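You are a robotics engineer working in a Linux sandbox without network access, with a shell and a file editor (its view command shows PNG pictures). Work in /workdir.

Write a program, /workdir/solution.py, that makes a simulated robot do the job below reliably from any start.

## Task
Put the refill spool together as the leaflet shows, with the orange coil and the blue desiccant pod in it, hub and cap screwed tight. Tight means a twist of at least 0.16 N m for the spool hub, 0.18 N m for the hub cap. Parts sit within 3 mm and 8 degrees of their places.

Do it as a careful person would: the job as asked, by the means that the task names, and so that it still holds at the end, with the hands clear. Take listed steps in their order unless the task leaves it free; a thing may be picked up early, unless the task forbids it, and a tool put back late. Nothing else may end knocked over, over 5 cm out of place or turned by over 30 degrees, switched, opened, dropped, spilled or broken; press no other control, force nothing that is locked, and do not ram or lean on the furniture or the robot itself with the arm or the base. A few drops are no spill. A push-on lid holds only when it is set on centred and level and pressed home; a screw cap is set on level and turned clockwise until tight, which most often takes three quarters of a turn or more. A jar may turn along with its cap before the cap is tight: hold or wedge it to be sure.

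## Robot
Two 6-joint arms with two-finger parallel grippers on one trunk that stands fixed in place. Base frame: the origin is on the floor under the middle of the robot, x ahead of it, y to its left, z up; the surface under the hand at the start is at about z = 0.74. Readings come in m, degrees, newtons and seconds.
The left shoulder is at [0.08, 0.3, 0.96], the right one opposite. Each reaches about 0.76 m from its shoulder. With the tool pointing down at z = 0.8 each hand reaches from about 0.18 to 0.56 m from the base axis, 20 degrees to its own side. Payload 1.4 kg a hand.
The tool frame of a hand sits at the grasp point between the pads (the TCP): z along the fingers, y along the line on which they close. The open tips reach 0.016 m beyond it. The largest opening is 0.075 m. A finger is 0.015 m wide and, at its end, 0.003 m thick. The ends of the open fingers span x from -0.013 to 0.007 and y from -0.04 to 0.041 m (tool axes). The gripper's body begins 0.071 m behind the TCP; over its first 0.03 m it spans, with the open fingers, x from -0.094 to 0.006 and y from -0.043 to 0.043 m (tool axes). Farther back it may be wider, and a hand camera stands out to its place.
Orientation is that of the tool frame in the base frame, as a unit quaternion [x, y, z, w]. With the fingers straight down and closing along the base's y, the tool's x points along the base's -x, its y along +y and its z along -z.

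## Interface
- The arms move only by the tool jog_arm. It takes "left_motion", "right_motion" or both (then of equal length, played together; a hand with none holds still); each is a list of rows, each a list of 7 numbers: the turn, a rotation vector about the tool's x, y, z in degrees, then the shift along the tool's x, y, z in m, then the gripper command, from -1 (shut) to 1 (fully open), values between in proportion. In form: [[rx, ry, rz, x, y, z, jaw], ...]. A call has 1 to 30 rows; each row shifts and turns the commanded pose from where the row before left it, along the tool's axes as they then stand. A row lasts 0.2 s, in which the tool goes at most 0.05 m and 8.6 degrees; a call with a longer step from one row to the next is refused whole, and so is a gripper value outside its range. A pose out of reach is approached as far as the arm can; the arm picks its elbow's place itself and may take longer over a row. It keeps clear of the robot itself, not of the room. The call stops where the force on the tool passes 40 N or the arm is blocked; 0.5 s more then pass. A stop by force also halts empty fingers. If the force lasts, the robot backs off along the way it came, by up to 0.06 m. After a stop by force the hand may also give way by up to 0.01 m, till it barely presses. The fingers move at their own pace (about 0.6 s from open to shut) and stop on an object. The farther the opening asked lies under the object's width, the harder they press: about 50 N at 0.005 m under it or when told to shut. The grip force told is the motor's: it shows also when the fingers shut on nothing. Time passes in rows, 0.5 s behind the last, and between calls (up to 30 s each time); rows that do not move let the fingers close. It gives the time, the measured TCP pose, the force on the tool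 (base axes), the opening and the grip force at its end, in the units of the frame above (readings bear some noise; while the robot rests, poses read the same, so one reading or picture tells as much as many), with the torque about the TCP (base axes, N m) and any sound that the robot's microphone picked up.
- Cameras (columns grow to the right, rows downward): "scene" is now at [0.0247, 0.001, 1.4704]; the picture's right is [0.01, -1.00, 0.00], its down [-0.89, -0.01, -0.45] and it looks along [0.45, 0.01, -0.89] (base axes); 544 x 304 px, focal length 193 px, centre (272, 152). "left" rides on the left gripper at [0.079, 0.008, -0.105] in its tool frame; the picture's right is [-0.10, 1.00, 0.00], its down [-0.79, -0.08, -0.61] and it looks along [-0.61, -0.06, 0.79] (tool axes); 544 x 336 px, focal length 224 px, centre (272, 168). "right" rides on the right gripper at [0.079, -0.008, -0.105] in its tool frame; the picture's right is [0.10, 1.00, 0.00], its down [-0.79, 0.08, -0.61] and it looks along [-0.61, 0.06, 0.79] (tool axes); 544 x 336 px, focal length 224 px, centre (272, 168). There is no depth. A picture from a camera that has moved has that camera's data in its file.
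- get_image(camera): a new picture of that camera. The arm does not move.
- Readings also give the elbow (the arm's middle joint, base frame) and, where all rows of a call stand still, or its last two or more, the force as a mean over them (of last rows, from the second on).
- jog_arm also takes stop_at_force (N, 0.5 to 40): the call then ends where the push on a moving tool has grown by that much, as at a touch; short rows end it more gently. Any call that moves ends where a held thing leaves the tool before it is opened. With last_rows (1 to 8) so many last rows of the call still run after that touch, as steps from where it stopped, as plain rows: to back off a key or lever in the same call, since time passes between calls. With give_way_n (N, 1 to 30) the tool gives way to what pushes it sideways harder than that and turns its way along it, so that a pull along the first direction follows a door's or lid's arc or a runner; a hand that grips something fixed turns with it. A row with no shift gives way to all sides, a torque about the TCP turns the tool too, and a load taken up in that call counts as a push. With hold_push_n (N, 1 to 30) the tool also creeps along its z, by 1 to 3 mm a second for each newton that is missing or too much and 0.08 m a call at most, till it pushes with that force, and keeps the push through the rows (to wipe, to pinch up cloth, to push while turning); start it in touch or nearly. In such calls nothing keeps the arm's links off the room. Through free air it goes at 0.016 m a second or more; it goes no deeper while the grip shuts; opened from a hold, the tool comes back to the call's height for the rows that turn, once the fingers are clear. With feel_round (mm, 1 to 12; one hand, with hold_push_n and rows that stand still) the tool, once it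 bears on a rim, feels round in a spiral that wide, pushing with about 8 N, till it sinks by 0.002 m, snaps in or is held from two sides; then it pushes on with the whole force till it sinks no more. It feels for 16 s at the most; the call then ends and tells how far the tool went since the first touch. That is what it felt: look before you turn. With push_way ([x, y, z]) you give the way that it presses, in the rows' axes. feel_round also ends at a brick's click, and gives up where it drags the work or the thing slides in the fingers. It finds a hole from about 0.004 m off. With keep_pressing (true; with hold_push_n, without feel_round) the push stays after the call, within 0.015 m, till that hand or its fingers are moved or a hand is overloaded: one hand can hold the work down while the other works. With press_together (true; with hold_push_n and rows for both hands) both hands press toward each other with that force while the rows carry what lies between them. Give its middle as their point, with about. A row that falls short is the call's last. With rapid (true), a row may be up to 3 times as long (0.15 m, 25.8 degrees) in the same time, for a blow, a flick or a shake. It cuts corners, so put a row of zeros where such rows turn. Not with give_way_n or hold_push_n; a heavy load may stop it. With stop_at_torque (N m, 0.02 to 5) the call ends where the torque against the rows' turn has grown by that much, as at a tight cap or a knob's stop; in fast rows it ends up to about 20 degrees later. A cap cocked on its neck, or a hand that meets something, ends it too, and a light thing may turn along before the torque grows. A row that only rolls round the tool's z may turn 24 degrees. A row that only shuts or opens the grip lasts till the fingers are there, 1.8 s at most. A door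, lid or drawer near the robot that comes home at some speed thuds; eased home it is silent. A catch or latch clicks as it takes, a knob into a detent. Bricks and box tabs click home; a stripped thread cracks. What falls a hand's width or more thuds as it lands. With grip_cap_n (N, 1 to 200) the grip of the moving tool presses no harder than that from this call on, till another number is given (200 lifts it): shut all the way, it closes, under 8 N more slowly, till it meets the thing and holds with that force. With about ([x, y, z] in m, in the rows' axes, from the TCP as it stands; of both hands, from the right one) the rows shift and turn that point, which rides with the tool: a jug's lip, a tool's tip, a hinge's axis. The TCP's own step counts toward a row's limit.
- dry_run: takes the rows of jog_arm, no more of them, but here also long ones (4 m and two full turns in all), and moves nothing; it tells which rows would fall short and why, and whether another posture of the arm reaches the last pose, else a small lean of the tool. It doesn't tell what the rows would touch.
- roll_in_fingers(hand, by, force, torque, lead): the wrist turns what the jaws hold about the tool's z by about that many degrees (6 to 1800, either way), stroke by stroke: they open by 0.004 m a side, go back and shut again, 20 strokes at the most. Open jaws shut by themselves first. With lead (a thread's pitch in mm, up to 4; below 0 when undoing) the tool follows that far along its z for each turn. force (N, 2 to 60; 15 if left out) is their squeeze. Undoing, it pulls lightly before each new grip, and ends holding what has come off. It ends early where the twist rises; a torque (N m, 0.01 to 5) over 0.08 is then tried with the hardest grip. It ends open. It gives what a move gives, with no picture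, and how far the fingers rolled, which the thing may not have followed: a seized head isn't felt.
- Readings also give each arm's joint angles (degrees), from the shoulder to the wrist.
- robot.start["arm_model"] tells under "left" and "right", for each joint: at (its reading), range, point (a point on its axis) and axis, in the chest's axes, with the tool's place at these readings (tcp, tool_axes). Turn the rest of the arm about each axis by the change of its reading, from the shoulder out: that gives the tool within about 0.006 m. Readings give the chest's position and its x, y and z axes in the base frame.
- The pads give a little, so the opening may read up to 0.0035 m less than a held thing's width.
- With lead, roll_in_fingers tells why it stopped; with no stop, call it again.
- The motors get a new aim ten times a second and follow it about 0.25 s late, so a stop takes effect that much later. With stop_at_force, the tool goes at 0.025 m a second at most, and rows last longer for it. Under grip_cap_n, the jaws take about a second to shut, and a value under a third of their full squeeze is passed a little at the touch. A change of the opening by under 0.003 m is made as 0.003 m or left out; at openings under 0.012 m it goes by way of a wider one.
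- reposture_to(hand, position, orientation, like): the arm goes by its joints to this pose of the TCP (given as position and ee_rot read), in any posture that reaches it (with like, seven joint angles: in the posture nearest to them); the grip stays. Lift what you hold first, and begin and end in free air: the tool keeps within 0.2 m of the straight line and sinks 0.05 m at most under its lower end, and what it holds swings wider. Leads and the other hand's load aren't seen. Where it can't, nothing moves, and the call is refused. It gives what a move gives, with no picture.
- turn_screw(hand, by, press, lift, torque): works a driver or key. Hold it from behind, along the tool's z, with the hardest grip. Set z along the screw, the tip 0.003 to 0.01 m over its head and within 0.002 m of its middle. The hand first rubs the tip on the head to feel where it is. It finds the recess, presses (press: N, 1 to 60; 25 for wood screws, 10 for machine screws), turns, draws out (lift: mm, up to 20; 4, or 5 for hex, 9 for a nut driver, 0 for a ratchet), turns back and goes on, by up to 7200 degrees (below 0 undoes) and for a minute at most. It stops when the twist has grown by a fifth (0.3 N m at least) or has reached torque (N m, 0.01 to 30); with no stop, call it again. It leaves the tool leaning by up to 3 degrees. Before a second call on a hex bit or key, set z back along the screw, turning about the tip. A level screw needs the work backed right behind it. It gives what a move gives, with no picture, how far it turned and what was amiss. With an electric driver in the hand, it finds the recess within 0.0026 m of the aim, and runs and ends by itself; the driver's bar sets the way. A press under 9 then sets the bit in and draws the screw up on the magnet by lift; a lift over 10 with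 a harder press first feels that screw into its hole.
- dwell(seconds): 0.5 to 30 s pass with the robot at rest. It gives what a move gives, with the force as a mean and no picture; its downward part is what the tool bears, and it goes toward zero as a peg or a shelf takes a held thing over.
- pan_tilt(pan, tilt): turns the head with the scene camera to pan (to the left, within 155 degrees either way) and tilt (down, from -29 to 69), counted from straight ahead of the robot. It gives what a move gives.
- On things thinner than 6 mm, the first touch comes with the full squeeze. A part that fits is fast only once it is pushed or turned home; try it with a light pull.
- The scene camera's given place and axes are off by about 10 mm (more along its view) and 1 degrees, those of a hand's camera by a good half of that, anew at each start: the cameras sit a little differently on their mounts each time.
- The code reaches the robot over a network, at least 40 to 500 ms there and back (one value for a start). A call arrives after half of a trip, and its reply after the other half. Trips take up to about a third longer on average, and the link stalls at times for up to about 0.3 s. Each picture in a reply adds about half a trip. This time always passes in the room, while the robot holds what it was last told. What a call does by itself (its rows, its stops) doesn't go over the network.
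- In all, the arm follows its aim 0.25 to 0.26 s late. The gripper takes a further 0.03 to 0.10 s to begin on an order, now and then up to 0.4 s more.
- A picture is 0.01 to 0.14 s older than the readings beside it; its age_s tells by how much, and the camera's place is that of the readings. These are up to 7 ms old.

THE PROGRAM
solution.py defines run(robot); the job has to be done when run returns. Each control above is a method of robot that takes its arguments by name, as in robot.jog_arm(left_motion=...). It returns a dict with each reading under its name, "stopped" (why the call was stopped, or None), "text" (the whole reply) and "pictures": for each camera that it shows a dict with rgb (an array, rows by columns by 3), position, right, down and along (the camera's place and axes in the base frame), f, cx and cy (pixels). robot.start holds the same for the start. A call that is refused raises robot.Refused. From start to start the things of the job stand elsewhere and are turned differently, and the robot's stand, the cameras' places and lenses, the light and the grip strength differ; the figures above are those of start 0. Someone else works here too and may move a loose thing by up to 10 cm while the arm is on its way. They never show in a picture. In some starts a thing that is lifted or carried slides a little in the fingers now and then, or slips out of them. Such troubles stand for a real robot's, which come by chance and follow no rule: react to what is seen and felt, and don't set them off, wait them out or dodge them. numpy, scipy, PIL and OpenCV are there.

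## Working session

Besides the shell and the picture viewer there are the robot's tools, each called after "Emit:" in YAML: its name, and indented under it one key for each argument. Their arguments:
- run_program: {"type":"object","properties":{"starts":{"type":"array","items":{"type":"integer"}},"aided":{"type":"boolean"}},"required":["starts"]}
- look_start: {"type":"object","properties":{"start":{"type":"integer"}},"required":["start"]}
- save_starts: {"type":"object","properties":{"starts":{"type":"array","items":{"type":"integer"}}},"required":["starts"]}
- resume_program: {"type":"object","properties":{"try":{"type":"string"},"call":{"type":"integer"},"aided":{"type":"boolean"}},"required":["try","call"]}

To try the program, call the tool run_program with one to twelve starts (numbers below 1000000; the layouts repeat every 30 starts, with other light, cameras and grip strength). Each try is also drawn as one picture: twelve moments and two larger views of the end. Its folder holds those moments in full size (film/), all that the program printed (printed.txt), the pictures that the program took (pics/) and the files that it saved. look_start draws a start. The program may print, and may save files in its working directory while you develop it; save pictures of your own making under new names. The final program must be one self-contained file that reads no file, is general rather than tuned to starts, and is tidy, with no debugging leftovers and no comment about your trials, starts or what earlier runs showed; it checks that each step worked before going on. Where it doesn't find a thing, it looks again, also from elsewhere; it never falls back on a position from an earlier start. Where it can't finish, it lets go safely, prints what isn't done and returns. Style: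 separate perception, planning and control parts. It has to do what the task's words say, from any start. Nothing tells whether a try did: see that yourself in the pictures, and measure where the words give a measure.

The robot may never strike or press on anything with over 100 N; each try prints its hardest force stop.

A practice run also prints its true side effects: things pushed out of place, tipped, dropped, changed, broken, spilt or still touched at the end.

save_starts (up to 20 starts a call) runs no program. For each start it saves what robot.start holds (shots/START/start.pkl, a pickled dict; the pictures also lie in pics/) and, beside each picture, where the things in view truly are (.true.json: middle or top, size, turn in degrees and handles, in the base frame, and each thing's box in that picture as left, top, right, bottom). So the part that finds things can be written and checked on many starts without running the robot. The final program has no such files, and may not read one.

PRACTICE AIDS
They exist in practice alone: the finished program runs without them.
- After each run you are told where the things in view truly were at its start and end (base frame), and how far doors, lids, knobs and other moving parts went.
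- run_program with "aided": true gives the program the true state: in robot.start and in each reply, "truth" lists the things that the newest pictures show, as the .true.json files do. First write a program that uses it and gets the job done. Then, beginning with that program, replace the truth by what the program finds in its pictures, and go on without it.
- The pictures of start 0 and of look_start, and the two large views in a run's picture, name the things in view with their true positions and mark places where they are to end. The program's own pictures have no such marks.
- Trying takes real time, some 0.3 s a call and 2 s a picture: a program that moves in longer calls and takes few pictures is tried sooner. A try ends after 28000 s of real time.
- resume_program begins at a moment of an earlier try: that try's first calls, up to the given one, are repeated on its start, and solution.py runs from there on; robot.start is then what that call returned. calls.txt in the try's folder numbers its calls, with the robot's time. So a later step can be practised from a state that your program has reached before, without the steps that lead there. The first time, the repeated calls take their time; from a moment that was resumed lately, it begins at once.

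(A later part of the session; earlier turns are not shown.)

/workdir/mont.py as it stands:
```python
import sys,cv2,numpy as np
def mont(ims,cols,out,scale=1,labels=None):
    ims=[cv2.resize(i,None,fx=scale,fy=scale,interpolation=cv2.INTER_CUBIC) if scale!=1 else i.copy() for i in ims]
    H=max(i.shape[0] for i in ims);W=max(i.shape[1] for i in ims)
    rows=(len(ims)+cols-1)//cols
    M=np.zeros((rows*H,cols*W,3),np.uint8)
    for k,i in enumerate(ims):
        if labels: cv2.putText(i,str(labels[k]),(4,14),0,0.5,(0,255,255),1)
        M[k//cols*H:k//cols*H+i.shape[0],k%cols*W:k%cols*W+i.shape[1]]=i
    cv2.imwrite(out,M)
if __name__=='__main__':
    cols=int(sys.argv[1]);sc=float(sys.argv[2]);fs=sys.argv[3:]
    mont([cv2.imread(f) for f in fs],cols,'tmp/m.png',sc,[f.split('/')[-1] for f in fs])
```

View /workdir/tmp/m.png

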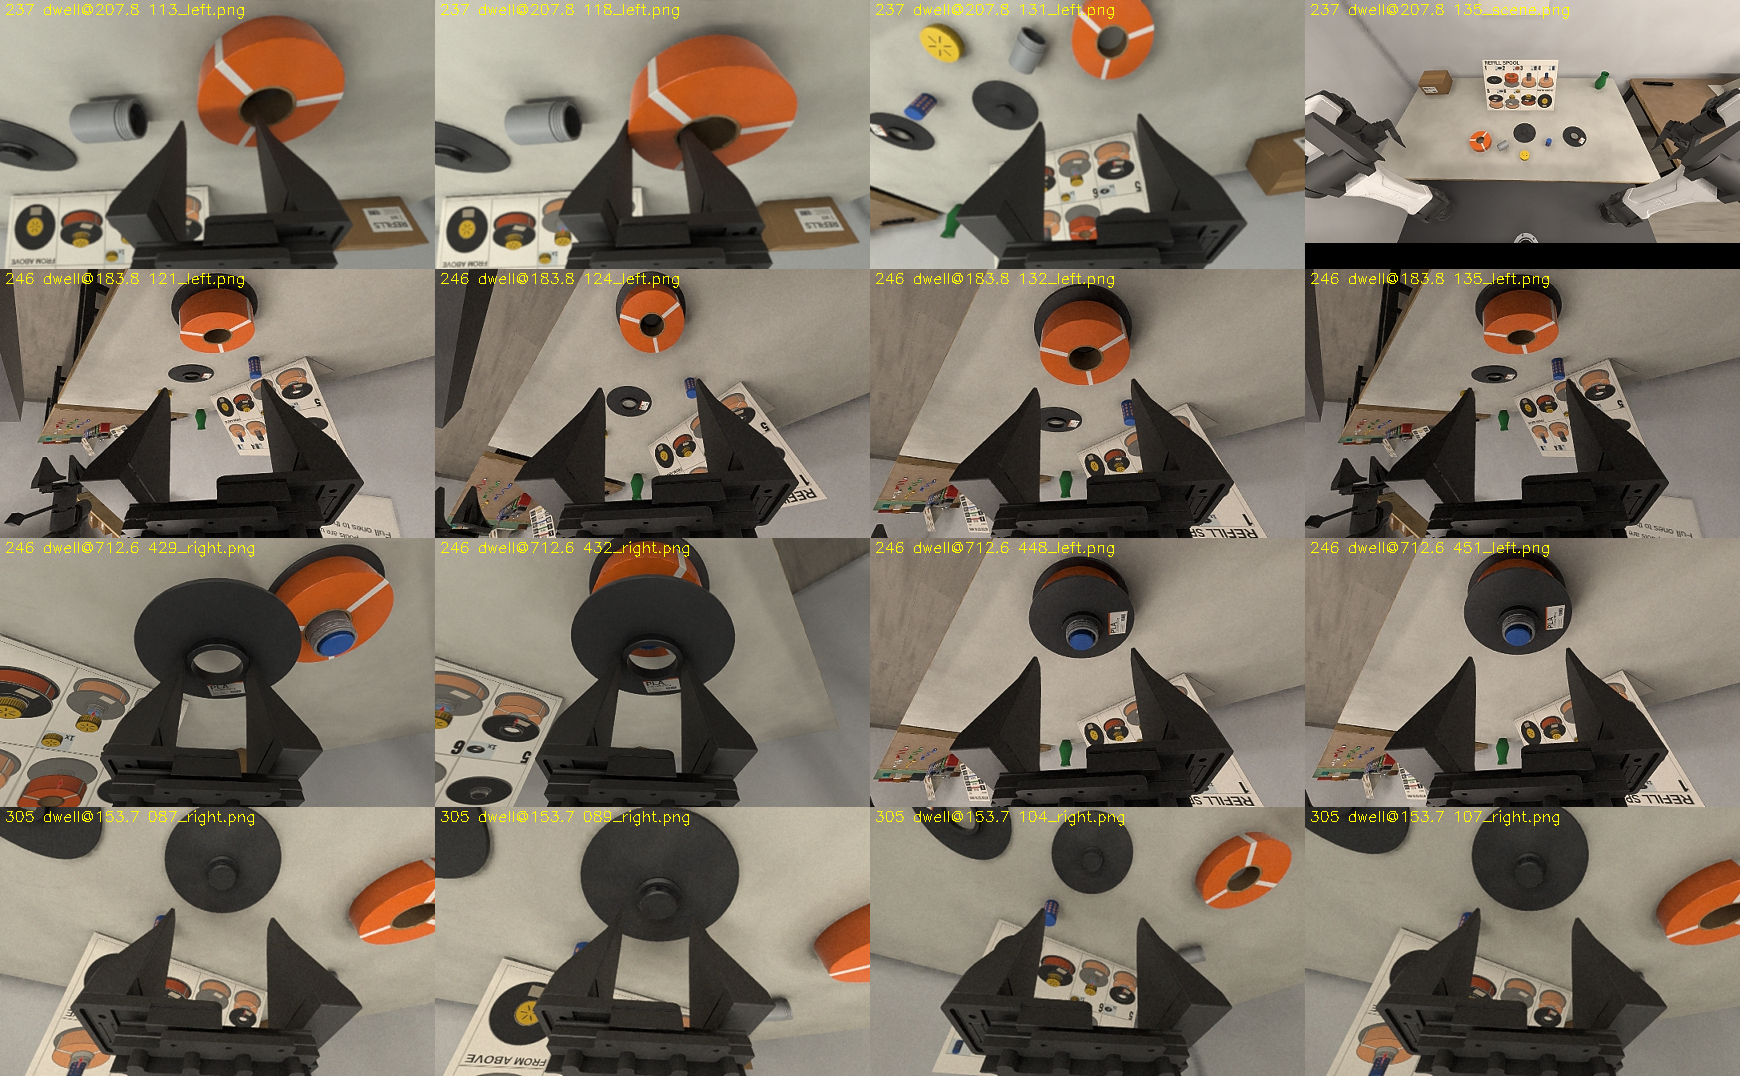

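Emit:
run_program:
  starts: [420,451,482,513,547,578,609,640,671,704,735,766]

```text
start 420: the program ran to its end; ended at 1004 s after 513 calls; force stops 0; side effects: none; picture: runs/050_start420/film.png
truly, at the start (base frame, m): spool base middle [0.409, 0.25, 0.748], turned 29.0 degrees; filament coil middle [0.383, 0.004, 0.757], turned -120.0 degrees; desiccant pod middle [0.542, -0.041, 0.765], turned -4.0 degrees; top flange middle [0.531, -0.299, 0.746], turned 125.0 degrees; spool hub middle [0.56, 0.058, 0.76], turned -165.0 degrees; hub cap middle [0.371, -0.229, 0.75], turned -69.0 degrees
truly, at the end (base frame, m): spool base middle [0.408, 0.248, 0.748], turned 25.0 degrees; filament coil middle [0.408, 0.248, 0.761], turned -83.0 degrees; top flange middle [0.408, 0.248, 0.784], turned -177.0 degrees; hub cap middle [0.408, 0.248, 0.8], turned -52.0 degrees
The spool is put together; tightened the hub with 0.46 N m and the cap with 0.37 N m.

start 451: the program ran to its end; ended at 972 s after 536 calls; force stops 0; side effects: none; picture: runs/050_start451/film.png
truly, at the start (base frame, m): spool base middle [0.336, 0.128, 0.748], turned 176.0 degrees; filament coil middle [0.497, 0.165, 0.757], turned -78.0 degrees; desiccant pod middle [0.41, -0.136, 0.765], turned -91.0 degrees; top flange middle [0.436, -0.269, 0.746], turned -23.0 degrees; spool hub middle [0.335, 0.283, 0.76], turned -92.0 degrees; hub cap middle [0.311, -0.12, 0.75], turned 58.0 degrees
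truly, at the end (base frame, m): spool base middle [0.403, 0.001, 0.748], turned 124.0 degrees; filament coil middle [0.402, 0.001, 0.761], turned -127.0 degrees; desiccant pod middle [0.402, 0.002, 0.782], turned -84.0 degrees; top flange middle [0.403, 0.001, 0.784], turned 5.0 degrees; spool hub middle [0.403, 0.001, 0.775], turned 108.0 degrees; hub cap middle [0.403, 0.001, 0.8], turned 10.0 degrees
The spool is put together; tightened the hub with 0.44 N m and the cap with 0.35 N m.

start 482: the program ran to its end; ended at 972 s after 542 calls; force stops 0; side effects: none; picture: runs/050_start482/film.png
truly, at the start (base frame, m): spool base middle [0.361, -0.034, 0.748], turned 4.0 degrees; filament coil middle [0.511, 0.081, 0.757], turned -94.0 degrees; desiccant pod middle [0.413, -0.339, 0.765], turned -167.0 degrees; top flange middle [0.494, -0.21, 0.746], turned -93.0 degrees; spool hub middle [0.421, 0.352, 0.76], turned 110.0 degrees; hub cap middle [0.323, -0.176, 0.75], turned -67.0 degrees
truly, at the end (base frame, m): spool base middle [0.346, -0.016, 0.748], turned -37.0 degrees; top flange middle [0.345, -0.017, 0.784], turned -59.0 degrees; hub cap middle [0.346, -0.016, 0.8], turned -70.0 degrees
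Trying again: the right arm was stopped in row 9 (right hand): the held thing left the tool; the commanded pose is now the measured one.
The spool is put together; tightened the hub with 0.41 N m and the cap with 0.41 N m.

start 513: the program ran to its end; ended at 1016 s after 593 calls; force stops 0; side effects: none; picture: runs/050_start513/film.png
truly, at the start (base frame, m): spool base middle [0.593, -0.052, 0.748], turned -166.0 degrees; filament coil middle [0.692, 0.205, 0.757], turned 120.0 degrees; desiccant pod middle [0.473, 0.066, 0.765], turned -9.0 degrees; top flange middle [0.584, -0.341, 0.746], turned 69.0 degrees; spool hub middle [0.453, -0.03, 0.76], turned -167.0 degrees; hub cap middle [0.466, -0.183, 0.75], turned 82.0 degrees
truly, at the end (base frame, m): spool base middle [0.466, 0.196, 0.748], turned 155.0 degrees; filament coil middle [0.466, 0.196, 0.761], turned 37.0 degrees; top flange middle [0.466, 0.196, 0.784], turned 93.0 degrees; hub cap middle [0.466, 0.196, 0.8], turned 76.0 degrees
Trying again: the spool is not where it was.
The spool is put together; tightened the hub with 0.48 N m and the cap with 0.42 N m.

start 547: the program ran to its end; ended at 900 s after 517 calls; force stops 0; side effects: none; picture: runs/050_start547/film.png
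truly, at the start (base frame, m): spool base middle [0.509, -0.065, 0.748], turned 38.0 degrees; filament coil middle [0.54, 0.208, 0.757], turned -51.0 degrees; desiccant pod middle [0.439, -0.191, 0.765], turned -163.0 degrees; top flange middle [0.423, -0.315, 0.746], turned 73.0 degrees; spool hub middle [0.385, 0.082, 0.76], turned 55.0 degrees; hub cap middle [0.366, -0.046, 0.75], turned 114.0 degrees
truly, at the end (base frame, m): spool base middle [0.502, -0.064, 0.748], turned 1.0 degrees; filament coil middle [0.501, -0.064, 0.761], turned -106.0 degrees; desiccant pod middle [0.502, -0.063, 0.782], turned -160.0 degrees; top flange middle [0.502, -0.064, 0.784], turned 95.0 degrees; spool hub middle [0.502, -0.064, 0.775], turned 83.0 degrees; hub cap middle [0.502, -0.064, 0.8], turned 79.0 degrees
The spool is put together; tightened the hub with 0.48 N m and the cap with 0.42 N m.

start 578: the program ran to its end; ended at 986 s after 562 calls; force stops 0; side effects: none; picture: runs/050_start578/film.png
truly, at the start (base frame, m): spool base middle [0.31, -0.01, 0.748], turned 97.0 degrees; filament coil middle [0.493, 0.02, 0.757], turned -31.0 degrees; desiccant pod middle [0.375, -0.15, 0.765], turned 54.0 degrees; top flange middle [0.528, -0.233, 0.746], turned 77.0 degrees; spool hub middle [0.368, 0.231, 0.76], turned -74.0 degrees; hub cap middle [0.338, -0.226, 0.75], turned 55.0 degrees
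truly, at the end (base frame, m): spool base middle [0.369, 0.085, 0.748], turned 85.0 degrees; filament coil middle [0.369, 0.085, 0.761], turned -52.0 degrees; desiccant pod middle [0.369, 0.084, 0.782], turned 62.0 degrees; top flange middle [0.369, 0.085, 0.784], turned 125.0 degrees; spool hub middle [0.369, 0.085, 0.775], turned 98.0 degrees; hub cap middle [0.369, 0.085, 0.8], turned 47.0 degrees
The spool is put together; tightened the hub with 0.50 N m and the cap with 0.39 N m.

start 609: the program ran to its end; ended at 986 s after 549 calls; force stops 0; side effects: none; picture: runs/050_start609/film.png
truly, at the start (base frame, m): spool base middle [0.574, 0.053, 0.748], turned 5.0 degrees; filament coil middle [0.6, 0.239, 0.757], turned -22.0 degrees; desiccant pod middle [0.478, -0.297, 0.765], turned -94.0 degrees; top flange middle [0.543, -0.146, 0.746], turned 173.0 degrees; spool hub middle [0.377, 0.214, 0.76], turned -165.0 degrees; hub cap middle [0.373, 0.114, 0.75], turned 5.0 degrees
truly, at the end (base frame, m): spool base middle [0.412, -0.001, 0.748], turned -32.0 degrees; filament coil middle [0.412, -0.001, 0.761], turned -79.0 degrees; top flange middle [0.412, -0.001, 0.784], turned -170.0 degrees; hub cap middle [0.412, -0.001, 0.8], turned -21.0 degrees
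The spool is put together; tightened the hub with 0.41 N m and the cap with 0.32 N m.

start 640: the program ran to its end; ended at 1010 s after 534 calls; force stops 0; side effects: none; picture: runs/050_start640/film.png
truly, at the start (base frame, m): spool base middle [0.435, -0.011, 0.748], turned 40.0 degrees; filament coil middle [0.513, 0.293, 0.757], turned 4.0 degrees; desiccant pod middle [0.628, -0.111, 0.765], turned 70.0 degrees; top flange middle [0.495, -0.257, 0.746], turned -123.0 degrees; spool hub middle [0.487, 0.122, 0.76], turned 13.0 degrees; hub cap middle [0.351, -0.208, 0.75], turned -4.0 degrees
truly, at the end (base frame, m): spool base middle [0.437, -0.006, 0.748], turned 12.0 degrees; filament coil middle [0.437, -0.006, 0.761], turned -65.0 degrees; desiccant pod middle [0.436, -0.006, 0.782], turned 89.0 degrees; top flange middle [0.437, -0.006, 0.784], turned -87.0 degrees; spool hub middle [0.437, -0.006, 0.775], turned 121.0 degrees; hub cap middle [0.437, -0.006, 0.8], turned -8.0 degrees
Trying again: the right arm was stopped in row 8 (right hand): the held thing left the tool; the commanded pose is now the measured one.
The spool is put together; tightened the hub with 0.47 N m and the cap with 0.30 N m.

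start 671: the program ran to its end; ended at 1057 s after 572 calls; force stops 0; side effects: none; picture: runs/050_start671/film.png
truly, at the start (base frame, m): spool base middle [0.529, 0.038, 0.748], turned -157.0 degrees; filament coil middle [0.622, 0.221, 0.757], turned 80.0 degrees; desiccant pod middle [0.408, 0.013, 0.765], turned 174.0 degrees; top flange middle [0.554, -0.246, 0.746], turned -103.0 degrees; spool hub middle [0.401, 0.219, 0.76], turned 152.0 degrees; hub cap middle [0.519, -0.11, 0.75], turned 104.0 degrees
truly, at the end (base frame, m): spool base middle [0.496, 0.119, 0.748], turned -175.0 degrees; filament coil middle [0.496, 0.119, 0.761], turned 2.0 degrees; top flange middle [0.496, 0.119, 0.784], turned -66.0 degrees; hub cap middle [0.496, 0.119, 0.8], turned 114.0 degrees
The spool is put together; tightened the hub with 0.40 N m and the cap with 0.36 N m.

start 704: the program ran to its end; ended at 1282 s after 613 calls; force stops 0; side effects: none; picture: runs/050_start704/film.png
truly, at the start (base frame, m): spool base middle [0.52, 0.052, 0.748], turned -92.0 degrees; filament coil middle [0.51, 0.318, 0.757], turned 6.0 degrees; desiccant pod middle [0.425, -0.058, 0.765], turned 132.0 degrees; top flange middle [0.458, -0.186, 0.746], turned -89.0 degrees; spool hub middle [0.365, 0.2, 0.76], turned -177.0 degrees; hub cap middle [0.633, -0.322, 0.75], turned -37.0 degrees
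truly, at the end (base frame, m): spool base middle [0.4, 0.087, 0.748], turned -121.0 degrees; filament coil middle [0.4, 0.087, 0.761], turned -66.0 degrees; desiccant pod middle [0.401, 0.086, 0.782], turned -1.0 degrees; top flange middle [0.401, 0.087, 0.784], turned -62.0 degrees; spool hub middle [0.4, 0.087, 0.775], turned 31.0 degrees; hub cap middle [0.4, 0.087, 0.8], turned -3.0 degrees
Trying again: the right arm was stopped in row 8 (right hand): the held thing left the tool; the commanded pose is now the measured one.
The spool is put together; tightened the hub with 0.44 N m and the cap with 0.34 N m.

start 735: the program ran to its end; ended at 1008 s after 521 calls; force stops 0; side effects: none; picture: runs/050_start735/film.png
truly, at the start (base frame, m): spool base middle [0.502, -0.133, 0.748], turned -6.0 degrees; filament coil middle [0.572, 0.246, 0.757], turned 111.0 degrees; desiccant pod middle [0.522, 0.053, 0.765], turned -2.0 degrees; top flange middle [0.455, -0.377, 0.746], turned 126.0 degrees; spool hub middle [0.369, 0.221, 0.76], turned 101.0 degrees; hub cap middle [0.352, -0.063, 0.75], turned -17.0 degrees
truly, at the end (base frame, m): spool base middle [0.374, 0.093, 0.748], turned -15.0 degrees; desiccant pod middle [0.375, 0.094, 0.782], turned 0.0 degrees; top flange middle [0.374, 0.094, 0.784], turned -179.0 degrees; hub cap middle [0.374, 0.093, 0.8], turned -44.0 degrees
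The spool is put together; tightened the hub with 0.49 N m and the cap with 0.42 N m.

start 766: the program ran to its end; ended at 905 s after 523 calls; force stops 0; side effects: none; picture: runs/050_start766/film.png
truly, at the start (base frame, m): spool base middle [0.362, 0.164, 0.748], turned -128.0 degrees; filament coil middle [0.566, 0.245, 0.757], turned -48.0 degrees; desiccant pod middle [0.385, 0.029, 0.765], turned -74.0 degrees; top flange middle [0.488, -0.304, 0.746], turned -52.0 degrees; spool hub middle [0.449, 0.42, 0.76], turned -27.0 degrees; hub cap middle [0.533, 0.085, 0.75], turned 136.0 degrees
truly, at the end (base frame, m): spool base middle [0.371, -0.071, 0.748], turned 171.0 degrees; top flange middle [0.371, -0.07, 0.784], turned -14.0 degrees; hub cap middle [0.371, -0.071, 0.8], turned 92.0 degrees
The spool is put together; tightened the hub with 0.41 N m and the cap with 0.32 N m.
```

```bash
cd /workdir && cat > chk.py <<'E'
import cv2,glob,sys,numpy as np
from mont import mont
run=sys.argv[1]
num=lambda f:int(f.split('/')[-1].split('_')[0])
ims=[];lab=[];ims2=[];lab2=[]
for d in sorted(glob.glob(f'runs/{run}_*')):
    s=d.split('start')[-1]
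    f=sorted(glob.glob(d+'/pics/*_scene.png'),key=num)[-1]
    for f in (f, sorted(glob.glob(d+'/film/*.png'))[-1]):
        i=cv2.imread(f); i=cv2.resize(i,(544,304)) if i.shape[1]!=544 else i
        ims.append(cv2.resize(i[100:240,160:390],None,fx=1.25,fy=1.25,interpolation=cv2.INTER_CUBIC)); lab.append(f"{s} {f.split('/')[-1]}")
    calls=[l.split() for l in open(d+'/calls.txt')]
    fs=sorted([f for f in glob.glob(d+'/pics/*.png') if num(f)],key=num)
    pics=[i for i,c in enumerate(calls) if c[-1]=='get_image']
    for i,c in enumerate(calls):
        if c[-1]=='dwell' and i<len(calls)-8:
            k=sum(p<i for p in pics)
            for f in fs[k-2:k+2]:
                ims2.append(cv2.imread(f)); lab2.append(f"{s} t={c[1]} {f.split('/')[-1]}")
mont(ims,6,'tmp/m.png',1,lab)
if ims2: mont(ims2,4,'tmp/m2.png',0.75,lab2)
E
python3 chk.py 050
```

```text
(no output)
```

View /workdir/tmp/m.png

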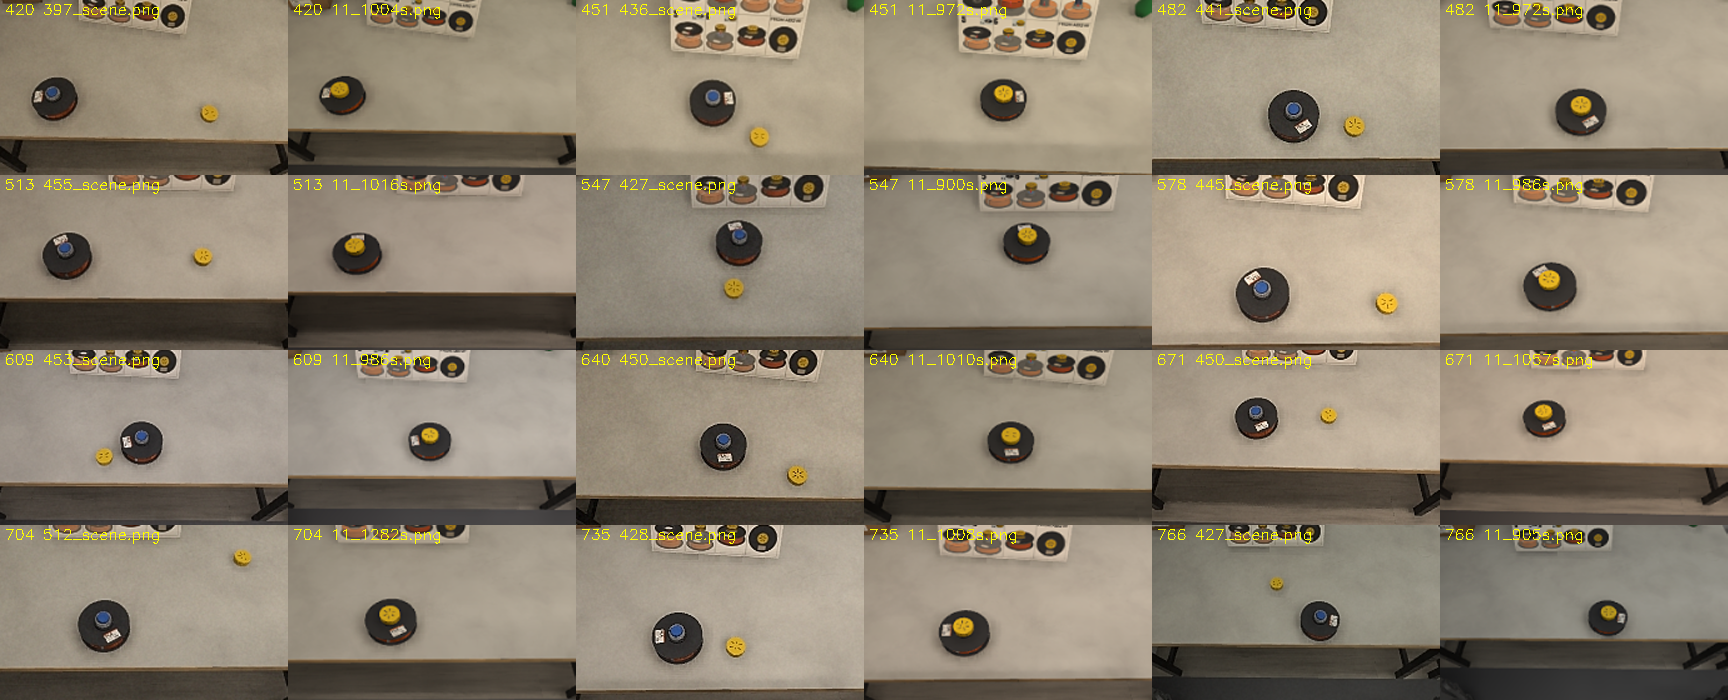

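View /workdir/tmp/m2.png

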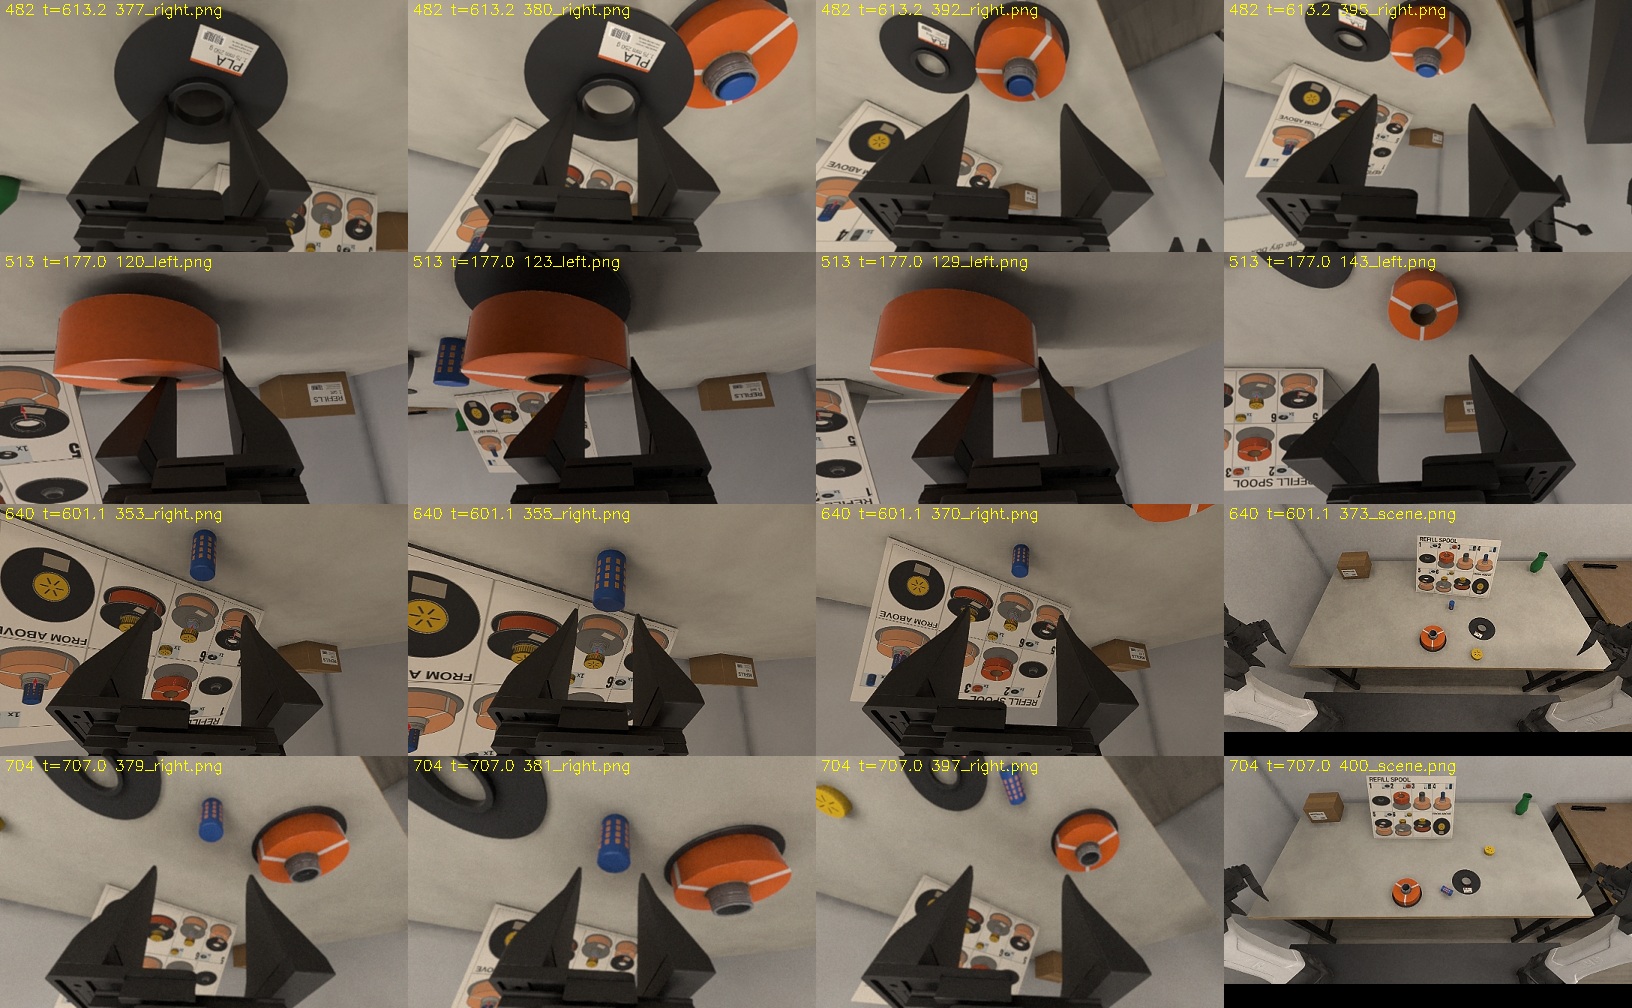

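Emit:
run_program:
  starts: [917,952,983,1014,1045,1076,1108]

```text
start 917: the program ran to its end; ended at 1205 s after 596 calls; force stops 0; side effects: none; picture: runs/051_start917/film.png
truly, at the start (base frame, m): spool base middle [0.569, -0.11, 0.748], turned 22.0 degrees; filament coil middle [0.576, 0.188, 0.757], turned -156.0 degrees; desiccant pod middle [0.411, -0.205, 0.765], turned 102.0 degrees; top flange middle [0.621, -0.303, 0.746], turned -102.0 degrees; spool hub middle [0.4, -0.092, 0.76], turned 98.0 degrees; hub cap middle [0.468, -0.452, 0.75], turned -166.0 degrees
truly, at the end (base frame, m): spool base middle [0.466, 0.041, 0.748], turned -6.0 degrees; filament coil middle [0.466, 0.041, 0.761], turned 137.0 degrees; desiccant pod middle [0.466, 0.042, 0.782], turned 119.0 degrees; top flange middle [0.466, 0.041, 0.784], turned -63.0 degrees; spool hub middle [0.466, 0.041, 0.775], turned 19.0 degrees; hub cap middle [0.466, 0.041, 0.8], turned -126.0 degrees
The spool is put together; tightened the hub with 0.50 N m and the cap with 0.46 N m.

start 952: the program ran to its end; ended at 976 s after 533 calls; force stops 0; side effects: none; picture: runs/051_start952/film.png
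truly, at the start (base frame, m): spool base middle [0.524, 0.007, 0.748], turned 153.0 degrees; filament coil middle [0.372, 0.207, 0.757], turned -34.0 degrees; desiccant pod middle [0.391, -0.107, 0.765], turned -146.0 degrees; top flange middle [0.537, -0.216, 0.746], turned 79.0 degrees; spool hub middle [0.511, 0.203, 0.76], turned -153.0 degrees; hub cap middle [0.33, 0.012, 0.75], turned 115.0 degrees
truly, at the end (base frame, m): spool base middle [0.448, -0.009, 0.748], turned 124.0 degrees; filament coil middle [0.448, -0.008, 0.761], turned -85.0 degrees; desiccant pod middle [0.448, -0.009, 0.782], turned -135.0 degrees; top flange middle [0.448, -0.009, 0.784], turned 106.0 degrees; spool hub middle [0.448, -0.009, 0.775], turned -58.0 degrees; hub cap middle [0.448, -0.009, 0.8], turned 84.0 degrees
Trying again: the left arm was stopped in row 24 (left hand): the held thing left the tool; the commanded pose is now the measured one.
The spool is put together; tightened the hub with 0.45 N m and the cap with 0.39 N m.

start 983: the program ran to its end; ended at 1056 s after 582 calls; force stops 0; side effects: none; picture: runs/051_start983/film.png
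truly, at the start (base frame, m): spool base middle [0.533, 0.164, 0.748], turned 90.0 degrees; filament coil middle [0.358, 0.226, 0.757], turned 143.0 degrees; desiccant pod middle [0.29, -0.14, 0.765], turned -145.0 degrees; top flange middle [0.532, -0.22, 0.746], turned -17.0 degrees; spool hub middle [0.405, 0.035, 0.76], turned -103.0 degrees; hub cap middle [0.367, -0.075, 0.75], turned 19.0 degrees
truly, at the end (base frame, m): spool base middle [0.539, 0.158, 0.748], turned 61.0 degrees; filament coil middle [0.539, 0.158, 0.761], turned 117.0 degrees; top flange middle [0.54, 0.159, 0.784], turned 43.0 degrees; hub cap middle [0.539, 0.158, 0.8], turned 31.0 degrees
Trying again: the left arm was stopped in row 8 (left hand): the held thing left the tool; the commanded pose is now the measured one.
Trying again: the left arm was stopped in row 11 (left hand): the held thing left the tool; the commanded pose is now the measured one.
The spool is put together; tightened the hub with 0.42 N m and the cap with 0.41 N m.

start 1014: the program ran to its end; ended at 1294 s after 583 calls; force stops 0; side effects: none; picture: runs/051_start1014/film.png
truly, at the start (base frame, m): spool base middle [0.558, 0.106, 0.748], turned 135.0 degrees; filament coil middle [0.615, 0.382, 0.757], turned -68.0 degrees; desiccant pod middle [0.535, -0.055, 0.765], turned 27.0 degrees; top flange middle [0.532, -0.185, 0.746], turned 172.0 degrees; spool hub middle [0.404, 0.208, 0.76], turned -15.0 degrees; hub cap middle [0.399, -0.199, 0.75], turned 152.0 degrees
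truly, at the end (base frame, m): spool base middle [0.456, -0.004, 0.748], turned 82.0 degrees; filament coil middle [0.455, -0.004, 0.761], turned -138.0 degrees; desiccant pod middle [0.456, -0.005, 0.782], turned 22.0 degrees; top flange middle [0.456, -0.004, 0.784], turned -170.0 degrees; spool hub middle [0.456, -0.004, 0.775], turned 116.0 degrees; hub cap middle [0.456, -0.004, 0.8], turned 158.0 degrees
Trying again: the left arm was stopped in row 8 (left hand): the held thing left the tool; the commanded pose is now the measured one.
Trying again: the left arm was stopped in row 8 (left hand): the held thing left the tool; the commanded pose is now the measured one.
The spool is put together; tightened the hub with 0.46 N m and the cap with 0.31 N m.

start 1045: the program ran to its end; ended at 978 s after 518 calls; force stops 0; side effects: none; picture: runs/051_start1045/film.png
truly, at the start (base frame, m): spool base middle [0.409, 0.038, 0.748], turned -78.0 degrees; filament coil middle [0.592, -0.005, 0.757], turned -55.0 degrees; desiccant pod middle [0.439, -0.302, 0.765], turned -19.0 degrees; top flange middle [0.586, -0.27, 0.746], turned -157.0 degrees; spool hub middle [0.411, 0.175, 0.76], turned 42.0 degrees; hub cap middle [0.393, -0.422, 0.75], turned -82.0 degrees
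truly, at the end (base frame, m): spool base middle [0.403, 0.042, 0.748], turned -87.0 degrees; filament coil middle [0.404, 0.042, 0.761], turned -89.0 degrees; desiccant pod middle [0.403, 0.042, 0.782], turned 25.0 degrees; top flange middle [0.404, 0.042, 0.784], turned -120.0 degrees; spool hub middle [0.403, 0.042, 0.775], turned 147.0 degrees; hub cap middle [0.403, 0.042, 0.8], turned -34.0 degrees
Trying again: the left arm was stopped in row 9 (left hand): the held thing left the tool; the commanded pose is now the measured one.
The spool is put together; tightened the hub with 0.43 N m and the cap with 0.44 N m.

start 1076: the program ran to its end; ended at 974 s after 513 calls; force stops 0; side effects: none; picture: runs/051_start1076/film.png
truly, at the start (base frame, m): spool base middle [0.502, -0.041, 0.748], turned 110.0 degrees; filament coil middle [0.339, 0.017, 0.757], turned -90.0 degrees; desiccant pod middle [0.325, -0.474, 0.765], turned 151.0 degrees; top flange middle [0.433, -0.34, 0.746], turned -111.0 degrees; spool hub middle [0.338, -0.166, 0.76], turned -3.0 degrees; hub cap middle [0.548, -0.202, 0.75], turned 130.0 degrees
truly, at the end (base frame, m): spool base middle [0.474, -0.069, 0.748], turned 101.0 degrees; filament coil middle [0.473, -0.068, 0.761], turned -119.0 degrees; top flange middle [0.474, -0.069, 0.784], turned -75.0 degrees; spool hub middle [0.474, -0.069, 0.775], turned -168.0 degrees; hub cap middle [0.474, -0.069, 0.8], turned 126.0 degrees
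The spool is put together; tightened the hub with 0.40 N m and the cap with 0.47 N m.

start 1108: the program ran to its end; ended at 1118 s after 523 calls; force stops 0; side effects: none; picture: runs/051_start1108/film.png
truly, at the start (base frame, m): spool base middle [0.644, -0.174, 0.748], turned -168.0 degrees; filament coil middle [0.587, 0.09, 0.757], turned -93.0 degrees; desiccant pod middle [0.508, -0.18, 0.765], turned 35.0 degrees; top flange middle [0.576, -0.392, 0.746], turned -127.0 degrees; spool hub middle [0.531, 0.233, 0.76], turned -135.0 degrees; hub cap middle [0.452, -0.1, 0.75], turned -29.0 degrees
truly, at the end (base frame, m): spool base middle [0.487, 0.004, 0.748], turned -168.0 degrees; filament coil middle [0.487, 0.003, 0.761], turned -116.0 degrees; top flange middle [0.487, 0.003, 0.784], turned -80.0 degrees; hub cap middle [0.487, 0.004, 0.8], turned -27.0 degrees
The spool is put together; tightened the hub with 0.42 N m and the cap with 0.37 N m.
```

```bash
cd /workdir && python3 chk.py 051 && cmp solution.py final_v2.py && for d in runs/049_* runs/050_* runs/051_*; do cmp -s $d/solution.py solution.py || echo "differs $d"; done; echo "tries with slips: $(grep -l 'left the tool\|slipped' runs/049_*/printed.txt runs/05[01]_*/printed.txt | wc -l)"; echo "slips: $(cat runs/049_*/printed.txt runs/05[01]_*/printed.txt | grep -c 'left the tool\|slipped')"; cat runs/049_*/printed.txt runs/05[01]_*/printed.txt | grep -o '0\.[0-9]* N m' | sort | sed -n '1p;$p'; grep -n -E "open\(|truth|pickle|imread|imwrite" solution.py
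```

```text
tries with slips: 10
slips: 12
0.30 N m
0.55 N m
```

View /workdir/tmp/m.png

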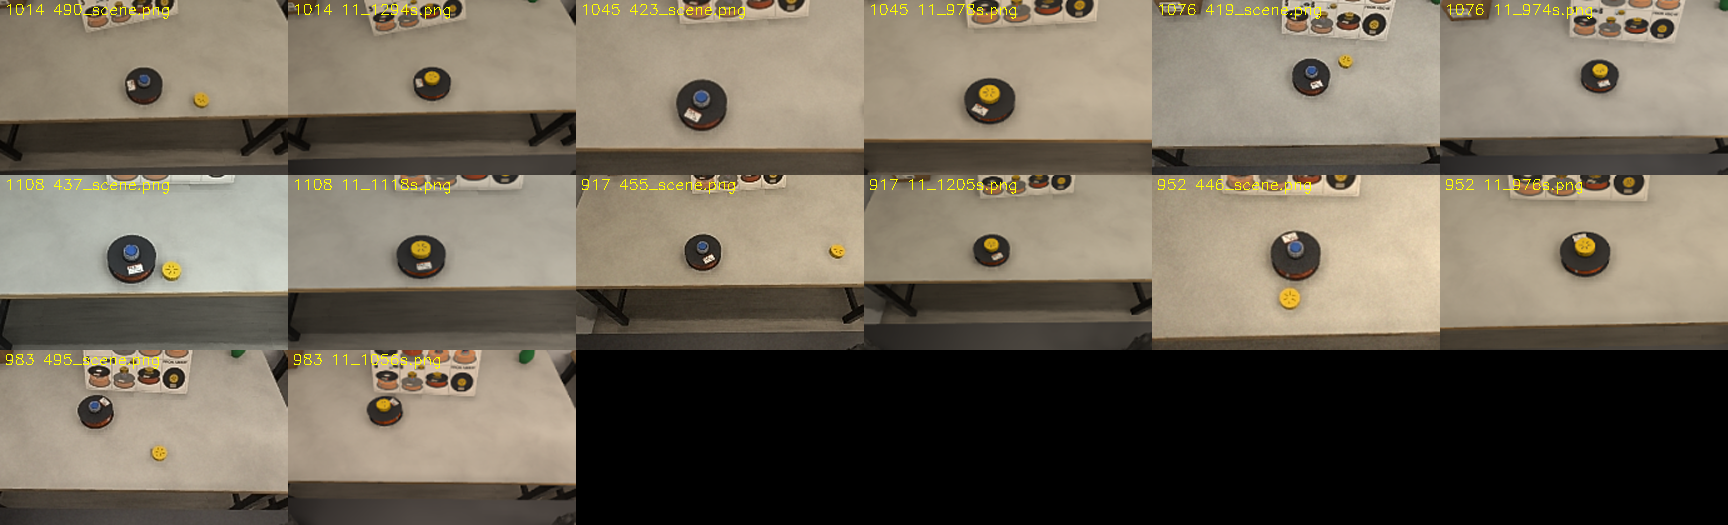

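View /workdir/tmp/m2.png

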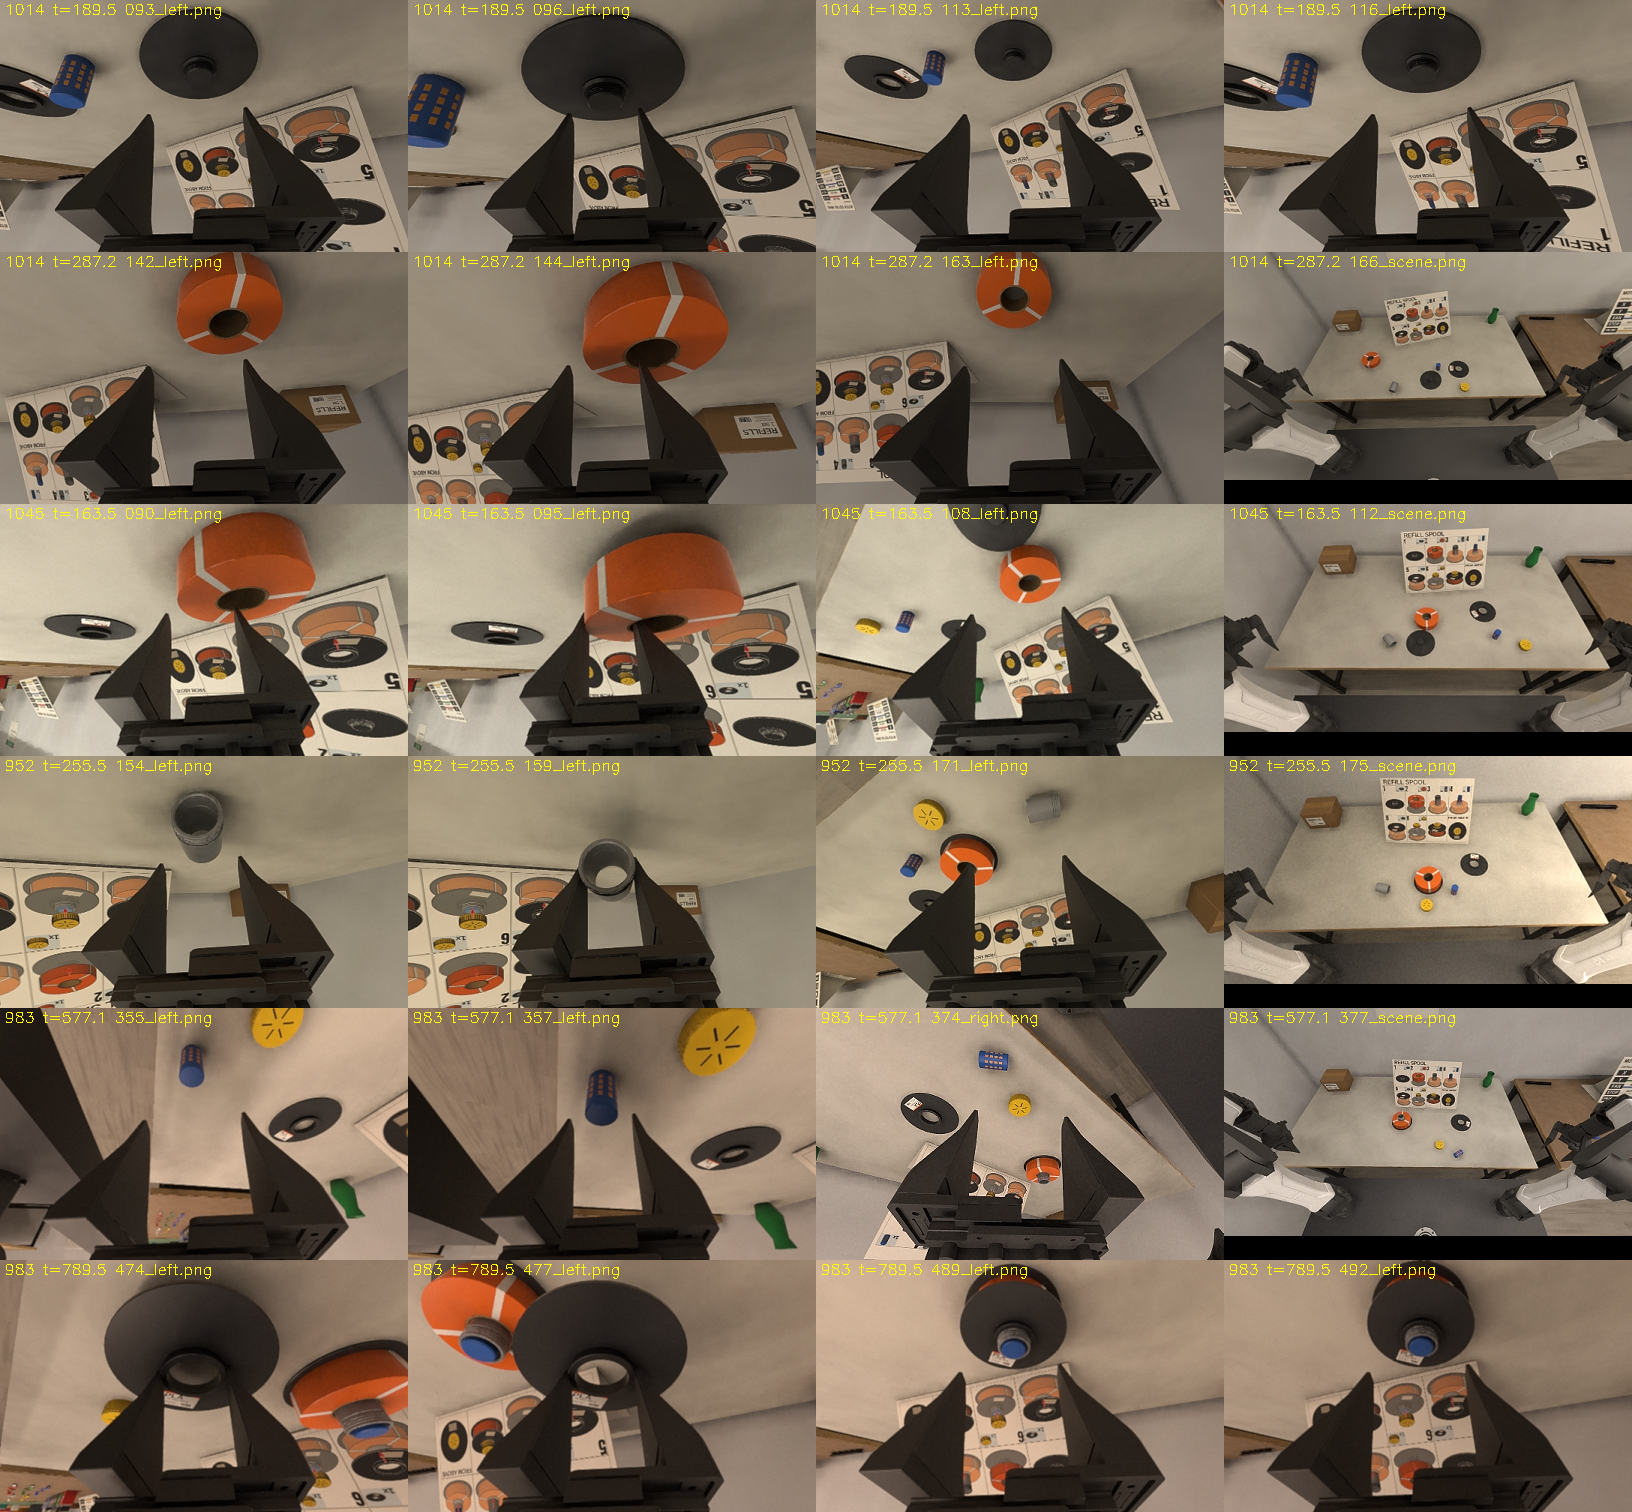

